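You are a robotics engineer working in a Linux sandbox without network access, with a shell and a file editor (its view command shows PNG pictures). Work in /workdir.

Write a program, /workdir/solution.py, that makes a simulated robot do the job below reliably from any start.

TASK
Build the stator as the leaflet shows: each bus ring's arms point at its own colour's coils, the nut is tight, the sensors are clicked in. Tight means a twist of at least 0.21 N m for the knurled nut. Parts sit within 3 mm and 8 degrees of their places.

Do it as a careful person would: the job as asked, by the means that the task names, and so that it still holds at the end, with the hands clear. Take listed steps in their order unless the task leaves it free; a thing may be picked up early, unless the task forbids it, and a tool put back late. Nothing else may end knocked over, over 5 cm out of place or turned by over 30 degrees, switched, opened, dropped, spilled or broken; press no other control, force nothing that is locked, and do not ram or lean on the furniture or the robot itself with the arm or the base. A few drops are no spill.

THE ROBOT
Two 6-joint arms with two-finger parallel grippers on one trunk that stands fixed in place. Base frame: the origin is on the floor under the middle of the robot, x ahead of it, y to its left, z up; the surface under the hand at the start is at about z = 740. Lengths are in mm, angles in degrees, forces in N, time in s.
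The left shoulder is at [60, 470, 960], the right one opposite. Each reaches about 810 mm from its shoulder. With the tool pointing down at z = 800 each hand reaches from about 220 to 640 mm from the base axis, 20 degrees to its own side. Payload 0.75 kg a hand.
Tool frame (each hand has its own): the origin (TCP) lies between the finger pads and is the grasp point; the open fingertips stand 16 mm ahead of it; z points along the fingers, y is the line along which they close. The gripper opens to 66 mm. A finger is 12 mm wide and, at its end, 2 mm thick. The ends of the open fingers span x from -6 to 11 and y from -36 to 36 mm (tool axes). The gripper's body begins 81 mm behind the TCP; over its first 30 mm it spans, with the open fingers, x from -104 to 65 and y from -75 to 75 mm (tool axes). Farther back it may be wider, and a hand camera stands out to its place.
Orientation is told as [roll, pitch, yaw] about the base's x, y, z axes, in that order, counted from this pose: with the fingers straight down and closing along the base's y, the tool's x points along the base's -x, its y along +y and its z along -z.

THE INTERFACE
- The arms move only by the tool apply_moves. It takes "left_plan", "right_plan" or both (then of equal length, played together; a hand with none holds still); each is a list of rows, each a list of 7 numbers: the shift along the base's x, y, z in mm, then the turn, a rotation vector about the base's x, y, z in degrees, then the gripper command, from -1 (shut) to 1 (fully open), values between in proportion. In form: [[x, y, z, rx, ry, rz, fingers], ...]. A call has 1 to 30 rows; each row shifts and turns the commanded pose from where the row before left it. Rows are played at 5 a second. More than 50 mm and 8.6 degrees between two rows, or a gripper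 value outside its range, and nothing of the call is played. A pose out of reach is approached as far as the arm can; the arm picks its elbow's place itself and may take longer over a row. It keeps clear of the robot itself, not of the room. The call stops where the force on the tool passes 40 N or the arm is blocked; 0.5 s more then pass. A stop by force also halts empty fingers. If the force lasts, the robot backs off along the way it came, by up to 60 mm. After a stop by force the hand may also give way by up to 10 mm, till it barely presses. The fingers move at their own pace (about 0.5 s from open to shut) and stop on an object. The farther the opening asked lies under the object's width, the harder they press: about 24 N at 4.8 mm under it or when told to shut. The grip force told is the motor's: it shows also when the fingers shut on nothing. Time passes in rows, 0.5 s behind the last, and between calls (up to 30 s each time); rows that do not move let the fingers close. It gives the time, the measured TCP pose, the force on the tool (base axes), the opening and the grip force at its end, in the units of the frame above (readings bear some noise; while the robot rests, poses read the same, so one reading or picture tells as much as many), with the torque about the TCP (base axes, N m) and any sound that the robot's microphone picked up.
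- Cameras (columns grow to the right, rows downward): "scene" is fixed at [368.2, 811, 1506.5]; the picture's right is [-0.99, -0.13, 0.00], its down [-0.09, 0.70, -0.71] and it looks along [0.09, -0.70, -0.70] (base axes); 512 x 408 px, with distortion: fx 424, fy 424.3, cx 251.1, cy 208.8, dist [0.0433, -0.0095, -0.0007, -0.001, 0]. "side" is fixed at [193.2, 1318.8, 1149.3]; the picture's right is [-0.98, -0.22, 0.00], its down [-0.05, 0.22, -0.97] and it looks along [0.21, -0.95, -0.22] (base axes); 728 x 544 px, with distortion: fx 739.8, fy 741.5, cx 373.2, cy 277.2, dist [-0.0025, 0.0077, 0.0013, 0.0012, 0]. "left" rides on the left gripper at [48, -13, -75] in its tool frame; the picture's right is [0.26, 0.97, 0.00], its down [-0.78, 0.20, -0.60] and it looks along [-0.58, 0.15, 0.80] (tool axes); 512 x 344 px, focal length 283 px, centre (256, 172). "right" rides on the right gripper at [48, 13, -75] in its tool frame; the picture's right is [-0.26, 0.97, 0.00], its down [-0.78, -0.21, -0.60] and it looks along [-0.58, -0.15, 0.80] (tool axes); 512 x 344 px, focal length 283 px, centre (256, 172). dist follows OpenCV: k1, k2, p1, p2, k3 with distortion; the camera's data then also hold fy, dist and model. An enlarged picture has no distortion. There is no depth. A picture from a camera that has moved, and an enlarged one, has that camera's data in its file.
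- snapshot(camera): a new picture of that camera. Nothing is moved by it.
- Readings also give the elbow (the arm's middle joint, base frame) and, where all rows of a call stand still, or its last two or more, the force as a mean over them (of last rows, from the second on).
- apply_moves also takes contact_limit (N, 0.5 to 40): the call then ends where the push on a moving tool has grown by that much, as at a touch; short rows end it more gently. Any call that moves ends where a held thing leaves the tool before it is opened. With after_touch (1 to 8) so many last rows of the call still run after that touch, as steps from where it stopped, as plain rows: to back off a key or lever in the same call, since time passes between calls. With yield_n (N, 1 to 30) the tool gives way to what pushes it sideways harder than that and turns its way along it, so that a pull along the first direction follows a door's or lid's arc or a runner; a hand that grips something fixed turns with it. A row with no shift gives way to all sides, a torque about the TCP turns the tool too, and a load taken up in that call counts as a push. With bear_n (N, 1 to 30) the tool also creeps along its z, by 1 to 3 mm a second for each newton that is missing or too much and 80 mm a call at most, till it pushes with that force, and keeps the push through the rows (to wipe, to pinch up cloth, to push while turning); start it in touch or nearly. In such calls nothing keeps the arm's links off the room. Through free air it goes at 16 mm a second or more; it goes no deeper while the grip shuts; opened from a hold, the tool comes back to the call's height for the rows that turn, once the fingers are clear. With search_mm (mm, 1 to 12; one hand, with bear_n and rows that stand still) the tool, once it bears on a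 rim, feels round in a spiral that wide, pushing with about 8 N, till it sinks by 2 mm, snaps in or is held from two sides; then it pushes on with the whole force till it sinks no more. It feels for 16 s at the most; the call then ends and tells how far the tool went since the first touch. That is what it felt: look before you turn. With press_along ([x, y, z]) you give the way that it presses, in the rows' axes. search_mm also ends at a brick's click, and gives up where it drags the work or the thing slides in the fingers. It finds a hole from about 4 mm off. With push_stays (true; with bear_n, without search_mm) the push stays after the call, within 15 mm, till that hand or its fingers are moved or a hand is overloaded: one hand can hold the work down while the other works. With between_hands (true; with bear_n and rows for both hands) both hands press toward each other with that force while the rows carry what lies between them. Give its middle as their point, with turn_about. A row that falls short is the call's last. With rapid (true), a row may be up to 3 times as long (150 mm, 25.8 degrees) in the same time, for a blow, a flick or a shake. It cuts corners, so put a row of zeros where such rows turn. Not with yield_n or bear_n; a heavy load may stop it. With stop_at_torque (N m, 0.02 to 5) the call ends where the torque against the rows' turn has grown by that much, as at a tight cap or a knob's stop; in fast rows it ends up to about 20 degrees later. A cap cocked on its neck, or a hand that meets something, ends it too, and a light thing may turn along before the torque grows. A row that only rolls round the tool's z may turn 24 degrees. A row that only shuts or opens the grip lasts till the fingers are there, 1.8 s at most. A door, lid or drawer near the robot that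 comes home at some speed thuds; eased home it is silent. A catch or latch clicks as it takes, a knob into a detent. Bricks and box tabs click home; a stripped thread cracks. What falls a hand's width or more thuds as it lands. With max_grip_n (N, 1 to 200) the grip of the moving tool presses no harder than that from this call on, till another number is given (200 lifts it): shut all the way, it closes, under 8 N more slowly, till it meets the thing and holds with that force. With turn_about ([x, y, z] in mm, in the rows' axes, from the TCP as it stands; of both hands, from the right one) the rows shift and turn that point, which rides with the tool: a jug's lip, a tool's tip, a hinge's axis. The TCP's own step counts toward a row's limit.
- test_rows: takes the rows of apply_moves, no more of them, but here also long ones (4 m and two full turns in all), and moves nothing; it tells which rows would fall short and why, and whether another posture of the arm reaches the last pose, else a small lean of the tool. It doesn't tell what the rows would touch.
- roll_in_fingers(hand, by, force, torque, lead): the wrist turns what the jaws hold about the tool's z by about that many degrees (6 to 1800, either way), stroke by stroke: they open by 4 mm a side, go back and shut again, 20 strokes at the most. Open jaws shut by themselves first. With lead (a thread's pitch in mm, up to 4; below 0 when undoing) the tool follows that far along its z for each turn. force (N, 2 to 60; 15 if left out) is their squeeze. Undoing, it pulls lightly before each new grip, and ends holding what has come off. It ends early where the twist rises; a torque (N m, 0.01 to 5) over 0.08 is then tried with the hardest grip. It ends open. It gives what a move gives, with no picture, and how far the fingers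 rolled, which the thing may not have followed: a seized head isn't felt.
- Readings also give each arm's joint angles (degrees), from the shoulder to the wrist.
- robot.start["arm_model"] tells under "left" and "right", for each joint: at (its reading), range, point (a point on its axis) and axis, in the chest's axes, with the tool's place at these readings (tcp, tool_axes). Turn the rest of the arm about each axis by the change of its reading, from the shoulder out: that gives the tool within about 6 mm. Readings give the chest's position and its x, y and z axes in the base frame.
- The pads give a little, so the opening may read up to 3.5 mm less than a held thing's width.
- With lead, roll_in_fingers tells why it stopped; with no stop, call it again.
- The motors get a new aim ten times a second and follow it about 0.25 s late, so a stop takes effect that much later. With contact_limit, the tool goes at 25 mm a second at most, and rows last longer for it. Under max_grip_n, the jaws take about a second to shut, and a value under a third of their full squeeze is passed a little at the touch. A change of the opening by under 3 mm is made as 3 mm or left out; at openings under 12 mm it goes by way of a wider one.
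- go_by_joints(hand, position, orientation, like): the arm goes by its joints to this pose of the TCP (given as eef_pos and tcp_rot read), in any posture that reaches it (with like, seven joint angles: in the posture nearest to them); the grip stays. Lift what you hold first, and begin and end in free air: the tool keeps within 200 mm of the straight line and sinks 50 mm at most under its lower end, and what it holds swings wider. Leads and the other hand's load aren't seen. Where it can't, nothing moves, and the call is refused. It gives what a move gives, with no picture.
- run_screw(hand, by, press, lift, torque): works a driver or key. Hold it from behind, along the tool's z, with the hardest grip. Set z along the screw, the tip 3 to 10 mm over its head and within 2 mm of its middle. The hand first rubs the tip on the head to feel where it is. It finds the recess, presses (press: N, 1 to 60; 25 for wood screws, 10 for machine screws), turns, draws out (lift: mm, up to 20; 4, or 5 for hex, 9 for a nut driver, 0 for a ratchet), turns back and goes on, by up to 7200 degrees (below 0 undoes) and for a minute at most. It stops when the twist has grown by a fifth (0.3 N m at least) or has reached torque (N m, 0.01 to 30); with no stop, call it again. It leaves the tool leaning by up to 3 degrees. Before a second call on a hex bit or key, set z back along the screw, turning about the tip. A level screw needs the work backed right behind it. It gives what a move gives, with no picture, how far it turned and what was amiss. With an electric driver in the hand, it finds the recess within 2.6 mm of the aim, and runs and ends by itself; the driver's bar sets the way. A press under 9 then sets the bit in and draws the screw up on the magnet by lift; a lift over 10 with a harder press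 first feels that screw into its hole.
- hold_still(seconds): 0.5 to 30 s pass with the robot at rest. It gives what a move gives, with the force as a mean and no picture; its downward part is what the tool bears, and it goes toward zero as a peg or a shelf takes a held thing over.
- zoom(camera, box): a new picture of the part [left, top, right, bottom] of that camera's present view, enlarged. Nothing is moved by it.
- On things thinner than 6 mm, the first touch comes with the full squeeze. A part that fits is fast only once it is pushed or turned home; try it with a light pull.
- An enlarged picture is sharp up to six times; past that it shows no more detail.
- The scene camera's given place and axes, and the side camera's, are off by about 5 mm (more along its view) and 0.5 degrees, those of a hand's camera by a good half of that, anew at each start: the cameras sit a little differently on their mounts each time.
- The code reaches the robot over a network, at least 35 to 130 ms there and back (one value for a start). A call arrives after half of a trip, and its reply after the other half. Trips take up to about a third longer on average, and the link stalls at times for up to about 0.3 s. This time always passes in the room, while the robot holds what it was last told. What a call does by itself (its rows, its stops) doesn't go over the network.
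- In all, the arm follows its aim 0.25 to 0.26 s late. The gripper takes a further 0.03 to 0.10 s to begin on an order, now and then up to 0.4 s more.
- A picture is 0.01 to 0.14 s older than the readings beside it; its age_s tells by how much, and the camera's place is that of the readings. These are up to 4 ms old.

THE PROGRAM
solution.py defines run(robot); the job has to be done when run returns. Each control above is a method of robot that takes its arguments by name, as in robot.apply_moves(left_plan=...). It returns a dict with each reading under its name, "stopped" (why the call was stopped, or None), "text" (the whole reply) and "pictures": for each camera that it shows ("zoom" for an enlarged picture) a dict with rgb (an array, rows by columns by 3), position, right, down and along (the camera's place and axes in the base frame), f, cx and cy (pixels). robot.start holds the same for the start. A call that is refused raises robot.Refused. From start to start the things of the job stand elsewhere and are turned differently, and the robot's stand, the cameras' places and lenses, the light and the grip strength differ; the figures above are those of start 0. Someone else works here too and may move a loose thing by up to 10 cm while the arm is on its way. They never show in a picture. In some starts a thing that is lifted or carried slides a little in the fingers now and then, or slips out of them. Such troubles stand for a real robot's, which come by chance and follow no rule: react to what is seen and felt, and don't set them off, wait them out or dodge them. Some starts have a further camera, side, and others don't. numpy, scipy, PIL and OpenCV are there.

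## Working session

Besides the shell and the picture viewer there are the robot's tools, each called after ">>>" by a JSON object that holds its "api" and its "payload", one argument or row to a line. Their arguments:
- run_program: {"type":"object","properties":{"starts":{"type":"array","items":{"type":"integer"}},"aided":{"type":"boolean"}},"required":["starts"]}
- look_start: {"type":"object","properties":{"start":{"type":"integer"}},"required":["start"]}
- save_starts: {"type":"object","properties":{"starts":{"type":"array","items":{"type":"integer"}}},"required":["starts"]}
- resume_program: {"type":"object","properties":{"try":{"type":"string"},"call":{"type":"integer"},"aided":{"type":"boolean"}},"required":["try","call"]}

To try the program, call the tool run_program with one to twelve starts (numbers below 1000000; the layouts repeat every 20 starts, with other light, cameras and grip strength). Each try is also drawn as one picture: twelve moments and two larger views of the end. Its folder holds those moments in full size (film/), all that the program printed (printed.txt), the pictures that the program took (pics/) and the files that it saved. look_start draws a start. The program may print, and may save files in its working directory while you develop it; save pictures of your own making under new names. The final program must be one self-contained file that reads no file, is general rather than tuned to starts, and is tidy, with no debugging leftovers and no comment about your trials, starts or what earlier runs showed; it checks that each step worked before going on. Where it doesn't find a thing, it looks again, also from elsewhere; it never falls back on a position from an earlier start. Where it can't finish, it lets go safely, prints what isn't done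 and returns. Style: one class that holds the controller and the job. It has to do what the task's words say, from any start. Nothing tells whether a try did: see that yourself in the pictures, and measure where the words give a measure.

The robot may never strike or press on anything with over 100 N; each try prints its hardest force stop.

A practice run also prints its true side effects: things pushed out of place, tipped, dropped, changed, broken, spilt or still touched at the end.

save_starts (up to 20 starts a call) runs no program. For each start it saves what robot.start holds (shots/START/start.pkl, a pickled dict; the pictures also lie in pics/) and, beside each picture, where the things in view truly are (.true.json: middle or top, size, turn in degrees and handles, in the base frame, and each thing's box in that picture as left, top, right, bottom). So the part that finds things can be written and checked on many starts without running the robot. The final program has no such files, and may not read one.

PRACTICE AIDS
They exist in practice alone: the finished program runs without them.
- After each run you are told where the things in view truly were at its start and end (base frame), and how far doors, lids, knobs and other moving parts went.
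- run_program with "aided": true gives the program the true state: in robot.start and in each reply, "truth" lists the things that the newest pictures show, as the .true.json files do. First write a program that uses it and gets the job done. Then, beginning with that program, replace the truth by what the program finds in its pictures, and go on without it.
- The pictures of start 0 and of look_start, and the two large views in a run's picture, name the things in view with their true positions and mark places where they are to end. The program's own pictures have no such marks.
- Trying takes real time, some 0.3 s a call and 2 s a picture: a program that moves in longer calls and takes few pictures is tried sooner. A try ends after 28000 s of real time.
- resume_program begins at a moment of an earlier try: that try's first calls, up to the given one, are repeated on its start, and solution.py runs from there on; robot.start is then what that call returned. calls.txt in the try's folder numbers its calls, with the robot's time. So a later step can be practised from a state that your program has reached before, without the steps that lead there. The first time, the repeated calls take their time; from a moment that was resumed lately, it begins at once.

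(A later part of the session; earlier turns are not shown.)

>>> {"api": "run_program", "payload": {
  "starts": [200,201,202,203,204,205,206,207,208,209]
}}

```text
start 200: the program ran to its end; ended at 1359 s after 769 calls; force stops 0; side effects: none; picture: runs/040_start200/film.png
truly, at the start (base frame, mm): stator back iron middle [528.0, 38.0, 789.0], turned -98.0 degrees; red coil middle [425.0, 253.0, 752.0], turned 91.0 degrees; red coil middle [458.0, -210.0, 752.0], turned 95.0 degrees; yellow coil middle [307.0, 184.0, 752.0], turned 138.0 degrees; yellow coil middle [379.0, -202.0, 752.0], turned -89.0 degrees; blue coil middle [528.0, 401.0, 752.0], turned -104.0 degrees; blue coil middle [369.0, -303.0, 752.0], turned 118.0 degrees; red coil middle [318.0, 298.0, 752.0], turned -95.0 degrees; red coil middle [445.0, -297.0, 752.0], turned -19.0 degrees; yellow coil middle [404.0, 341.0, 752.0], turned 170.0 degrees; yellow coil middle [353.0, -75.0, 752.0], turned -173.0 degrees; blue coil middle [428.0, 422.0, 752.0], turned -152.0 degrees; blue coil middle [489.0, -135.0, 752.0], turned 18.0 degrees; red bus ring middle [582.0, 296.0, 744.0], turned -109.0 degrees; yellow bus ring middle [656.0, 437.0, 744.0], turned -163.0 degrees; blue bus ring middle [528.0, 196.0, 744.0], turned 92.0 degrees
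truly, at the end (base frame, mm): stator back iron middle [398.0, 121.0, 789.0], turned -94.0 degrees; red coil middle [356.0, 141.0, 766.0], turned 71.0 degrees; red coil middle [476.0, 99.0, 766.0], turned -109.0 degrees; yellow coil middle [395.0, 59.0, 766.0], turned 160.0 degrees; yellow coil middle [437.0, 179.0, 766.0], turned -19.0 degrees; blue coil middle [457.0, 71.0, 766.0], turned -139.0 degrees; blue coil middle [375.0, 168.0, 766.0], turned 41.0 degrees; red coil middle [353.0, 108.0, 766.0], turned 101.0 degrees; red coil middle [478.0, 132.0, 766.0], turned -79.0 degrees; yellow coil middle [368.0, 79.0, 766.0], turned 131.0 degrees; yellow coil middle [464.0, 161.0, 766.0], turned -49.0 degrees; blue coil middle [427.0, 57.0, 766.0], turned -169.0 degrees; blue coil middle [405.0, 182.0, 766.0], turned 11.0 degrees; red bus ring middle [416.0, 120.0, 787.0], turned -97.0 degrees; yellow bus ring middle [416.0, 120.0, 796.0], turned -37.0 degrees; blue bus ring middle [416.0, 120.0, 805.0], turned 22.0 degrees
The stator is built.

start 201: the program ran to its end; ended at 1380 s after 763 calls; force stops 0; side effects: none; picture: runs/040_start201/film.png
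truly, at the start (base frame, mm): stator back iron middle [430.0, 140.0, 789.0], turned -90.0 degrees; red coil middle [451.0, 304.0, 752.0], turned 176.0 degrees; red coil middle [413.0, -99.0, 752.0], turned 67.0 degrees; yellow coil middle [354.0, 330.0, 752.0], turned 83.0 degrees; yellow coil middle [290.0, -97.0, 752.0], turned -22.0 degrees; blue coil middle [435.0, 495.0, 752.0], turned 55.0 degrees; blue coil middle [324.0, -268.0, 752.0], turned 160.0 degrees; red coil middle [288.0, 402.0, 752.0], turned -139.0 degrees; red coil middle [348.0, -172.0, 752.0], turned -104.0 degrees; yellow coil middle [424.0, 402.0, 752.0], turned -88.0 degrees; yellow coil middle [277.0, 31.0, 752.0], turned 10.0 degrees; blue coil middle [384.0, 575.0, 752.0], turned 112.0 degrees; blue coil middle [483.0, -19.0, 752.0], turned 64.0 degrees; red bus ring middle [626.0, 419.0, 744.0], turned 120.0 degrees; yellow bus ring middle [662.0, 560.0, 744.0], turned 168.0 degrees; blue bus ring middle [566.0, 302.0, 744.0], turned -176.0 degrees
truly, at the end (base frame, mm): stator back iron middle [430.0, 140.0, 789.0], turned -90.0 degrees; red coil middle [386.0, 157.0, 766.0], turned 75.0 degrees; red coil middle [386.0, 124.0, 766.0], turned 105.0 degrees; yellow coil middle [432.0, 79.0, 766.0], turned 165.0 degrees; yellow coil middle [403.0, 96.0, 766.0], turned 135.0 degrees; blue coil middle [464.0, 79.0, 766.0], turned -165.0 degrees; blue coil middle [403.0, 185.0, 766.0], turned 45.0 degrees; red coil middle [509.0, 124.0, 766.0], turned -105.0 degrees; red coil middle [509.0, 157.0, 766.0], turned -75.0 degrees; yellow coil middle [464.0, 201.0, 766.0], turned -15.0 degrees; yellow coil middle [493.0, 185.0, 766.0], turned -45.0 degrees; blue coil middle [492.0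, 95.0, 766.0], turned -135.0 degrees; blue coil middle [431.0, 202.0, 766.0], turned 15.0 degrees; red bus ring middle [448.0, 140.0, 787.0], turned -92.0 degrees; yellow bus ring middle [448.0, 140.0, 796.0], turned -33.0 degrees; blue bus ring middle [448.0, 140.0, 805.0], turned 26.0 degrees
The stator is built.

start 202: the program ran to its end; ended at 1286 s after 753 calls; force stops 0; side effects: none; picture: runs/040_start202/film.png
truly, at the start (base frame, mm): stator back iron middle [475.0, 161.0, 789.0], turned 93.0 degrees; red coil middle [427.0, 356.0, 752.0], turned 48.0 degrees; red coil middle [516.0, 3.0, 752.0], turned -77.0 degrees; yellow coil middle [320.0, 246.0, 752.0], turned -91.0 degrees; yellow coil middle [313.0, -72.0, 752.0], turned -88.0 degrees; blue coil middle [402.0, 527.0, 752.0], turned -113.0 degrees; blue coil middle [283.0, -176.0, 752.0], turned 86.0 degrees; red coil middle [333.0, 383.0, 752.0], turned -62.0 degrees; red coil middle [416.0, -52.0, 752.0], turned -87.0 degrees; yellow coil middle [417.0, 443.0, 752.0], turned 80.0 degrees; yellow coil middle [311.0, -2.0, 752.0], turned -83.0 degrees; blue coil middle [325.0, 568.0, 752.0], turned 164.0 degrees; blue coil middle [420.0, 16.0, 752.0], turned -89.0 degrees; red bus ring middle [549.0, 462.0, 744.0], turned -71.0 degrees; yellow bus ring middle [497.0, 619.0, 744.0], turned 15.0 degrees; blue bus ring middle [545.0, 364.0, 744.0], turned -104.0 degrees
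truly, at the end (base frame, mm): stator back iron middle [429.0, 198.0, 789.0], turned 91.0 degrees; red coil middle [472.0, 183.0, 766.0], turned -104.0 degrees; red coil middle [349.0, 213.0, 766.0], turned 76.0 degrees; yellow coil middle [455.0, 244.0, 766.0], turned -44.0 degrees; yellow coil middle [367.0, 152.0, 766.0], turned 136.0 degrees; blue coil middle [365.0, 242.0, 766.0], turned 47.0 degrees; blue coil middle [456.0, 154.0, 766.0], turned -134.0 degrees; red coil middle [472.0, 216.0, 766.0], turned -74.0 degrees; red coil middle [350.0, 180.0, 766.0], turned 107.0 degrees; yellow coil middle [396.0, 137.0, 766.0], turned 166.0 degrees; yellow coil middle [426.0, 260.0, 766.0], turned -14.0 degrees; blue coil middle [429.0, 137.0, 766.0], turned -164.0 degrees; blue coil middle [393.0, 259.0, 766.0], turned 16.0 degrees; red bus ring middle [411.0, 198.0, 787.0], turned -90.0 degrees; yellow bus ring middle [411.0, 198.0, 796.0], turned -30.0 degrees; blue bus ring middle [411.0, 198.0, 805.0], turned -151.0 degrees
The stator is built.

start 203: the program ran to its end; ended at 1429 s after 811 calls; force stops 0; side effects: none; picture: runs/040_start203/film.png
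truly, at the start (base frame, mm): stator back iron middle [455.0, 136.0, 789.0], turned -92.0 degrees; red coil middle [464.0, 307.0, 752.0], turned -72.0 degrees; red coil middle [552.0, -3.0, 752.0], turned 76.0 degrees; yellow coil middle [299.0, 305.0, 752.0], turned -99.0 degrees; yellow coil middle [455.0, -121.0, 752.0], turned -64.0 degrees; blue coil middle [471.0, 464.0, 752.0], turned -111.0 degrees; blue coil middle [362.0, -263.0, 752.0], turned 28.0 degrees; red coil middle [373.0, 418.0, 752.0], turned -63.0 degrees; red coil middle [360.0, -120.0, 752.0], turned -105.0 degrees; yellow coil middle [444.0, 384.0, 752.0], turned 110.0 degrees; yellow coil middle [379.0, -18.0, 752.0], turned -88.0 degrees; blue coil middle [477.0, 550.0, 752.0], turned -152.0 degrees; blue coil middle [450.0, -38.0, 752.0], turned -70.0 degrees; red bus ring middle [577.0, 417.0, 744.0], turned -79.0 degrees; yellow bus ring middle [650.0, 545.0, 744.0], turned -113.0 degrees; blue bus ring middle [592.0, 287.0, 744.0], turned -108.0 degrees
truly, at the end (base frame, mm): stator back iron middle [432.0, 159.0, 789.0], turned -89.0 degrees; red coil middle [389.0, 175.0, 766.0], turned 76.0 degrees; red coil middle [389.0, 142.0, 766.0], turned 106.0 degrees; yellow coil middle [406.0, 115.0, 766.0], turned 136.0 degrees; yellow coil middle [494.0, 205.0, 766.0], turned -44.0 degrees; blue coil middle [468.0, 99.0, 766.0], turned -164.0 degrees; blue coil middle [405.0, 204.0, 766.0], turned 46.0 degrees; red coil middle [512.0, 144.0, 766.0], turned -104.0 degrees; red coil middle [511.0, 177.0, 766.0], turned -74.0 degrees; yellow coil middle [435.0, 98.0, 766.0], turned 166.0 degrees; yellow coil middle [466.0, 221.0, 766.0], turned -14.0 degrees; blue coil middle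 [495.0, 115.0, 766.0], turned -134.0 degrees; blue coil middle [434.0, 220.0, 766.0], turned 16.0 degrees; red bus ring middle [450.0, 160.0, 787.0], turned 89.0 degrees; yellow bus ring middle [450.0, 159.0, 796.0], turned -32.0 degrees; blue bus ring middle [450.0, 159.0, 805.0], turned -153.0 degrees
The stator is built.

start 204: the program ran to its end; ended at 1197 s after 684 calls; force stops 0; side effects: none; picture: runs/040_start204/film.png
truly, at the start (base frame, mm): stator back iron middle [435.0, 204.0, 789.0], turned -89.0 degrees; red coil middle [409.0, 350.0, 752.0], turned -79.0 degrees; red coil middle [509.0, 47.0, 752.0], turned 116.0 degrees; yellow coil middle [280.0, 366.0, 752.0], turned -102.0 degrees; yellow coil middle [390.0, -76.0, 752.0], turned 11.0 degrees; blue coil middle [383.0, 561.0, 752.0], turned 25.0 degrees; blue coil middle [326.0, -148.0, 752.0], turned 79.0 degrees; red coil middle [337.0, 460.0, 752.0], turned 90.0 degrees; red coil middle [412.0, -195.0, 752.0], turned -106.0 degrees; yellow coil middle [415.0, 478.0, 752.0], turned 110.0 degrees; yellow coil middle [325.0, 24.0, 752.0], turned -107.0 degrees; blue coil middle [391.0, 640.0, 752.0], turned 127.0 degrees; blue coil middle [421.0, 42.0, 752.0], turned -50.0 degrees; red bus ring middle [541.0, 450.0, 744.0], turned -99.0 degrees; yellow bus ring middle [583.0, 560.0, 744.0], turned -116.0 degrees; blue bus ring middle [520.0, 349.0, 744.0], turned -84.0 degrees
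truly, at the end (base frame, mm): stator back iron middle [435.0, 205.0, 789.0], turned -89.0 degrees; red coil middle [391.0, 221.0, 766.0], turned 76.0 degrees; red coil middle [514.0, 190.0, 766.0], turned -104.0 degrees; yellow coil middle [408.0, 160.0, 766.0], turned 136.0 degrees; yellow coil middle [468.0, 266.0, 766.0], turned -14.0 degrees; blue coil middle [498.0, 161.0, 766.0], turned -134.0 degrees; blue coil middle [407.0, 249.0, 766.0], turned 46.0 degrees; red coil middle [391.0, 187.0, 766.0], turned 106.0 degrees; red coil middle [513.0, 223.0, 766.0], turned -74.0 degrees; yellow coil middle [497.0, 250.0, 766.0], turned -44.0 degrees; yellow coil middle [437.0, 144.0, 766.0], turned 166.0 degrees; blue coil middle [436.0, 266.0, 766.0], turned 16.0 degrees; blue coil middle [470.0, 144.0, 766.0], turned -164.0 degrees; red bus ring middle [452.0, 205.0, 787.0], turned -91.0 degrees; yellow bus ring middle [453.0, 205.0, 796.0], turned -32.0 degrees; blue bus ring middle [453.0, 205.0, 805.0], turned -153.0 degrees
The stator is built.

start 205: the program ran to its end; ended at 1456 s after 799 calls; force stops 0; side effects: none; picture: runs/040_start205/film.png
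truly, at the start (base frame, mm): stator back iron middle [541.0, 117.0, 789.0], turned 94.0 degrees; red coil middle [462.0, 268.0, 752.0], turned -59.0 degrees; red coil middle [469.0, -117.0, 752.0], turned 132.0 degrees; yellow coil middle [364.0, 286.0, 752.0], turned -63.0 degrees; yellow coil middle [317.0, -154.0, 752.0], turned -167.0 degrees; blue coil middle [449.0, 592.0, 752.0], turned -132.0 degrees; blue coil middle [336.0, -228.0, 752.0], turned 35.0 degrees; red coil middle [362.0, 367.0, 752.0], turned -115.0 degrees; red coil middle [424.0, -200.0, 752.0], turned 39.0 degrees; yellow coil middle [435.0, 408.0, 752.0], turned -88.0 degrees; yellow coil middle [330.0, 67.0, 752.0], turned -97.0 degrees; blue coil middle [468.0, 518.0, 752.0], turned 71.0 degrees; blue coil middle [396.0, -45.0, 752.0], turned -80.0 degrees; red bus ring middle [597.0, 409.0, 744.0], turned -77.0 degrees; yellow bus ring middle [734.0, 512.0, 744.0], turned 32.0 degrees; blue bus ring middle [608.0, 309.0, 744.0], turned -88.0 degrees
truly, at the end (base frame, mm): stator back iron middle [398.0, 158.0, 789.0], turned 89.0 degrees; red coil middle [441.0, 142.0, 766.0], turned -106.0 degrees; red coil middle [319.0, 176.0, 766.0], turned 74.0 degrees; yellow coil middle [335.0, 115.0, 766.0], turned 135.0 degrees; yellow coil middle [362.0, 98.0, 766.0], turned 164.0 degrees; blue coil middle [365.0, 220.0, 766.0], turned 14.0 degrees; blue coil middle [424.0, 114.0, 766.0], turned -136.0 degrees; red coil middle [441.0, 175.0, 766.0], turned -76.0 degrees; red coil middle [319.0, 143.0, 766.0], turned 105.0 degrees; yellow coil middle [426.0, 203.0, 766.0], turned -46.0 degrees; yellow coil middle [397.0, 220.0, 766.0], turned -16.0 degrees; blue coil middle [336.0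, 205.0, 766.0], turned 45.0 degrees; blue coil middle [396.0, 97.0, 766.0], turned -166.0 degrees; red bus ring middle [380.0, 159.0, 787.0], turned -93.0 degrees; yellow bus ring middle [380.0, 159.0, 796.0], turned -34.0 degrees; blue bus ring middle [380.0, 159.0, 805.0], turned -155.0 degrees
The stator is built.

start 206: the program ran to its end; ended at 1369 s after 804 calls; force stops 0; side effects: none; picture: runs/040_start206/film.png
truly, at the start (base frame, mm): stator back iron middle [463.0, 36.0, 789.0], turned -88.0 degrees; red coil middle [477.0, 221.0, 752.0], turned -94.0 degrees; red coil middle [482.0, -182.0, 752.0], turned 93.0 degrees; yellow coil middle [310.0, 142.0, 752.0], turned -88.0 degrees; yellow coil middle [305.0, -89.0, 752.0], turned 71.0 degrees; blue coil middle [457.0, 415.0, 752.0], turned -76.0 degrees; blue coil middle [419.0, -371.0, 752.0], turned 92.0 degrees; red coil middle [318.0, 249.0, 752.0], turned 48.0 degrees; red coil middle [489.0, -272.0, 752.0], turned -120.0 degrees; yellow coil middle [516.0, 300.0, 752.0], turned 114.0 degrees; yellow coil middle [358.0, -160.0, 752.0], turned -89.0 degrees; blue coil middle [315.0, 349.0, 752.0], turned -92.0 degrees; blue coil middle [474.0, -107.0, 752.0], turned -27.0 degrees; red bus ring middle [617.0, 374.0, 744.0], turned 117.0 degrees; yellow bus ring middle [676.0, 484.0, 744.0], turned 111.0 degrees; blue bus ring middle [600.0, 182.0, 744.0], turned -101.0 degrees
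truly, at the end (base frame, mm): stator back iron middle [409.0, 92.0, 789.0], turned -84.0 degrees; red coil middle [364.0, 104.0, 766.0], turned 81.0 degrees; red coil middle [368.0, 71.0, 766.0], turned 111.0 degrees; yellow coil middle [416.0, 31.0, 766.0], turned 171.0 degrees; yellow coil middle [387.0, 44.0, 766.0], turned 141.0 degrees; blue coil middle [405.0, 153.0, 766.0], turned 21.0 degrees; blue coil middle [476.0, 53.0, 766.0], turned -129.0 degrees; red coil middle [489.0, 84.0, 766.0], turned -99.0 degrees; red coil middle [487.0, 116.0, 766.0], turned -69.0 degrees; yellow coil middle [468.0, 142.0, 766.0], turned -39.0 degrees; yellow coil middle [437.0, 156.0, 766.0], turned -9.0 degrees; blue coil middle [378.0, 134.0, 766.0], turned 51.0 degrees; blue coil middle [450.0, 34.0, 766.0], turned -159.0 degrees; red bus ring middle [427.0, 94.0, 787.0], turned -86.0 degrees; yellow bus ring middle [427.0, 93.0, 796.0], turned -27.0 degrees; blue bus ring middle [427.0, 93.0, 805.0], turned 32.0 degrees
The stator is built.

start 207: the program ran to its end; ended at 1225 s after 736 calls; force stops 0; side effects: none; picture: runs/040_start207/film.png
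truly, at the start (base frame, mm): stator back iron middle [466.0, 79.0, 789.0], turned -89.0 degrees; red coil middle [442.0, 226.0, 752.0], turned 43.0 degrees; red coil middle [552.0, -143.0, 752.0], turned -144.0 degrees; yellow coil middle [353.0, 228.0, 752.0], turned -101.0 degrees; yellow coil middle [308.0, -99.0, 752.0], turned -82.0 degrees; blue coil middle [510.0, 440.0, 752.0], turned -57.0 degrees; blue coil middle [355.0, -250.0, 752.0], turned 50.0 degrees; red coil middle [336.0, 380.0, 752.0], turned -178.0 degrees; red coil middle [433.0, -161.0, 752.0], turned -50.0 degrees; yellow coil middle [435.0, 316.0, 752.0], turned 126.0 degrees; yellow coil middle [297.0, 11.0, 752.0], turned 67.0 degrees; blue coil middle [421.0, 516.0, 752.0], turned 94.0 degrees; blue coil middle [464.0, -67.0, 752.0], turned -144.0 degrees; red bus ring middle [607.0, 347.0, 744.0], turned -111.0 degrees; yellow bus ring middle [552.0, 540.0, 744.0], turned 90.0 degrees; blue bus ring middle [560.0, 240.0, 744.0], turned 57.0 degrees
truly, at the end (base frame, mm): stator back iron middle [381.0, 109.0, 789.0], turned -88.0 degrees; red coil middle [337.0, 125.0, 766.0], turned 77.0 degrees; red coil middle [460.0, 127.0, 766.0], turned -73.0 degrees; yellow coil middle [355.0, 64.0, 766.0], turned 137.0 degrees; yellow coil middle [443.0, 155.0, 766.0], turned -43.0 degrees; blue coil middle [417.0, 48.0, 766.0], turned -163.0 degrees; blue coil middle [353.0, 153.0, 766.0], turned 47.0 degrees; red coil middle [338.0, 92.0, 766.0], turned 107.0 degrees; red coil middle [461.0, 95.0, 766.0], turned -103.0 degrees; yellow coil middle [384.0, 48.0, 766.0], turned 166.0 degrees; yellow coil middle [414.0, 172.0, 766.0], turned -14.0 degrees; blue coil middle [445.0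, 66.0, 766.0], turned -134.0 degrees; blue coil middle [381.0, 171.0, 766.0], turned 16.0 degrees; red bus ring middle [399.0, 110.0, 787.0], turned -91.0 degrees; yellow bus ring middle [399.0, 110.0, 796.0], turned -31.0 degrees; blue bus ring middle [399.0, 110.0, 805.0], turned 28.0 degrees
The stator is built.

start 208: the program ran to its end; ended at 1431 s after 809 calls; force stops 0; side effects: none; picture: runs/040_start208/film.png
truly, at the start (base frame, mm): stator back iron middle [491.0, 46.0, 789.0], turned -89.0 degrees; red coil middle [461.0, 202.0, 752.0], turned -111.0 degrees; red coil middle [497.0, -184.0, 752.0], turned 72.0 degrees; yellow coil middle [334.0, 115.0, 752.0], turned 138.0 degrees; yellow coil middle [401.0, -248.0, 752.0], turned 37.0 degrees; blue coil middle [455.0, 406.0, 752.0], turned 65.0 degrees; blue coil middle [306.0, -344.0, 752.0], turned -30.0 degrees; red coil middle [381.0, 246.0, 752.0], turned 151.0 degrees; red coil middle [327.0, -199.0, 752.0], turned -101.0 degrees; yellow coil middle [431.0, 324.0, 752.0], turned 111.0 degrees; yellow coil middle [302.0, 17.0, 752.0], turned -126.0 degrees; blue coil middle [349.0, 460.0, 752.0], turned -86.0 degrees; blue coil middle [519.0, -97.0, 752.0], turned 97.0 degrees; red bus ring middle [609.0, 322.0, 744.0], turned -72.0 degrees; yellow bus ring middle [599.0, 493.0, 744.0], turned 140.0 degrees; blue bus ring middle [595.0, 196.0, 744.0], turned -78.0 degrees
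truly, at the end (base frame, mm): stator back iron middle [423.0, 114.0, 789.0], turned -85.0 degrees; red coil middle [379.0, 127.0, 766.0], turned 81.0 degrees; red coil middle [381.0, 94.0, 766.0], turned 110.0 degrees; yellow coil middle [481.0, 165.0, 766.0], turned -40.0 degrees; yellow coil middle [452.0, 179.0, 766.0], turned -10.0 degrees; blue coil middle [392.0, 157.0, 766.0], turned 51.0 degrees; blue coil middle [490.0, 75.0, 766.0], turned -129.0 degrees; red coil middle [500.0, 138.0, 766.0], turned -70.0 degrees; red coil middle [503.0, 106.0, 766.0], turned -100.0 degrees; yellow coil middle [431.0, 53.0, 766.0], turned 170.0 degrees; yellow coil middle [401.0, 67.0, 766.0], turned 141.0 degrees; blue coil middle [419.0, 175.0, 766.0], turned 21.0 degrees; blue coil middle [464.0, 57.0, 766.0], turned -160.0 degrees; red bus ring middle [441.0, 116.0, 787.0], turned 93.0 degrees; yellow bus ring middle [441.0, 116.0, 796.0], turned -28.0 degrees; blue bus ring middle [441.0, 116.0, 805.0], turned -149.0 degrees
The stator is built.

start 209: the program ran to its end; ended at 1404 s after 779 calls; force stops 0; side effects: none; picture: runs/040_start209/film.png
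truly, at the start (base frame, mm): stator back iron middle [511.0, 166.0, 789.0], turned -91.0 degrees; red coil middle [456.0, 305.0, 752.0], turned -71.0 degrees; red coil middle [449.0, -106.0, 752.0], turned 104.0 degrees; yellow coil middle [307.0, 273.0, 752.0], turned -100.0 degrees; yellow coil middle [317.0, -72.0, 752.0], turned -124.0 degrees; blue coil middle [536.0, 584.0, 752.0], turned 23.0 degrees; blue coil middle [340.0, -160.0, 752.0], turned 58.0 degrees; red coil middle [327.0, 367.0, 752.0], turned 174.0 degrees; red coil middle [487.0, -196.0, 752.0], turned -10.0 degrees; yellow coil middle [469.0, 433.0, 752.0], turned -97.0 degrees; yellow coil middle [393.0, -4.0, 752.0], turned -113.0 degrees; blue coil middle [400.0, 458.0, 752.0], turned 101.0 degrees; blue coil middle [533.0, -3.0, 752.0], turned 142.0 degrees; red bus ring middle [720.0, 348.0, 744.0], turned 67.0 degrees; yellow bus ring middle [584.0, 411.0, 744.0], turned -142.0 degrees; blue bus ring middle [568.0, 310.0, 744.0], turned -87.0 degrees
truly, at the end (base frame, mm): stator back iron middle [433.0, 155.0, 789.0], turned -94.0 degrees; red coil middle [391.0, 174.0, 766.0], turned 72.0 degrees; red coil middle [512.0, 134.0, 766.0], turned -108.0 degrees; yellow coil middle [430.0, 94.0, 766.0], turned 162.0 degrees; yellow coil middle [471.0, 214.0, 766.0], turned -18.0 degrees; blue coil middle [492.0, 106.0, 766.0], turned -138.0 degrees; blue coil middle [409.0, 201.0, 766.0], turned 41.0 degrees; red coil middle [388.0, 141.0, 766.0], turned 101.0 degrees; red coil middle [513.0, 167.0, 766.0], turned -79.0 degrees; yellow coil middle [498.0, 196.0, 766.0], turned -49.0 degrees; yellow coil middle [403.0, 112.0, 766.0], turned 132.0 degrees; blue coil middle [464.0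, 91.0, 766.0], turned -168.0 degrees; blue coil middle [439.0, 216.0, 766.0], turned 12.0 degrees; red bus ring middle [451.0, 154.0, 787.0], turned 84.0 degrees; yellow bus ring middle [451.0, 153.0, 796.0], turned -36.0 degrees; blue bus ring middle [451.0, 154.0, 805.0], turned -157.0 degrees
The stator is built.
```

View /workdir/runs/040_start200/film.png

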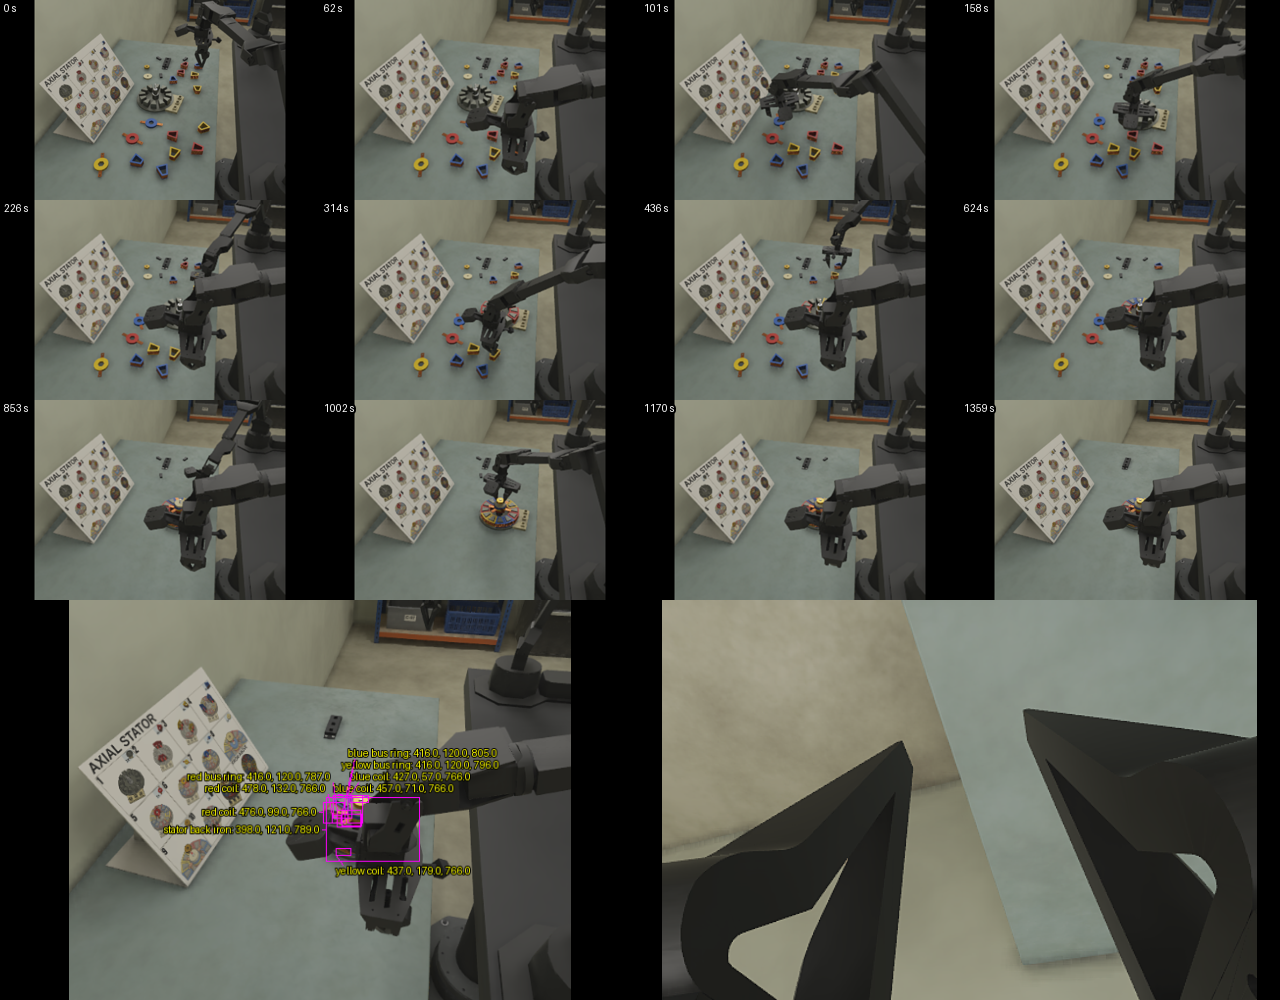

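```bash
cd /workdir && ls runs/040_start200 runs/040_start200/film && ls runs/040_start200/pics | tail -5 && tail -30 runs/040_start200/calls.txt | cut -c1-220; cat runs/040_start200/printed.txt
```

```text
runs/040_start200:
calls.txt
film
film.png
pics
printed.txt
solution.py

runs/040_start200/film:
00_0s.png
01_62s.png
02_101s.png
03_158s.png
04_226s.png
05_314s.png
06_436s.png
07_624s.png
08_853s.png
09_1002s.png
10_1170s.png
11_1359s.png
805_left.png
811_left.json
811_left.png
819_left.json
819_left.png
740 1320.2 s snapshot
741 1323.0 s apply_moves
742 1324.0 s apply_moves
743 1324.9 s apply_moves
744 1325.8 s apply_moves
745 1327.0 s apply_moves
746 1332.3 s apply_moves
747 1333.1 s go_by_joints
748 1336.8 s apply_moves
749 1336.8 s snapshot
750 1338.5 s apply_moves
751 1339.3 s apply_moves
752 1340.3 s apply_moves
753 1341.2 s apply_moves
754 1343.8 s apply_moves
755 1343.8 s snapshot
756 1345.1 s apply_moves
757 1346.1 s apply_moves
758 1347.1 s apply_moves
759 1348.1 s apply_moves
760 1348.8 s apply_moves
761 1350.1 s apply_moves
762 1351.2 s apply_moves
763 1351.3 s snapshot
764 1352.8 s apply_moves
765 1355.9 s apply_moves
766 1356.7 s go_by_joints
767 1357.6 s apply_moves
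768 1358.5 s apply_moves
769 1359.3 s go_by_joints
The stator is built.
```

```bash
cd /workdir && cat > tmp/ends.py <<'EOF'
import sys,glob,cv2,numpy as np
tiles=[]
back=int(sys.argv[1])
for d in sys.argv[2:]:
    f=sorted(glob.glob(d+'/pics/*_left.png'),key=lambda p:int(p.split('/')[-1].split('_')[0]))[-back]
    im=cv2.imread(f); im=cv2.resize(im,(512,344)); cv2.putText(im,d.split('start')[-1]+' '+f.split('/')[-1],(4,16),0,0.55,(0,255,255),2); tiles.append(im)
while len(tiles)%3: tiles.append(np.zeros_like(tiles[0]))
cv2.imwrite('tmp/v.png',np.vstack([np.hstack(tiles[k:k+3]) for k in range(0,len(tiles),3)]))
EOF
python3 tmp/ends.py 1 runs/040_start20?; for d in runs/040_start20?; do cat $d/printed.txt; done
```

```text
The stator is built.
The stator is built.
The stator is built.
The stator is built.
The stator is built.
The stator is built.
The stator is built.
The stator is built.
The stator is built.
The stator is built.
```

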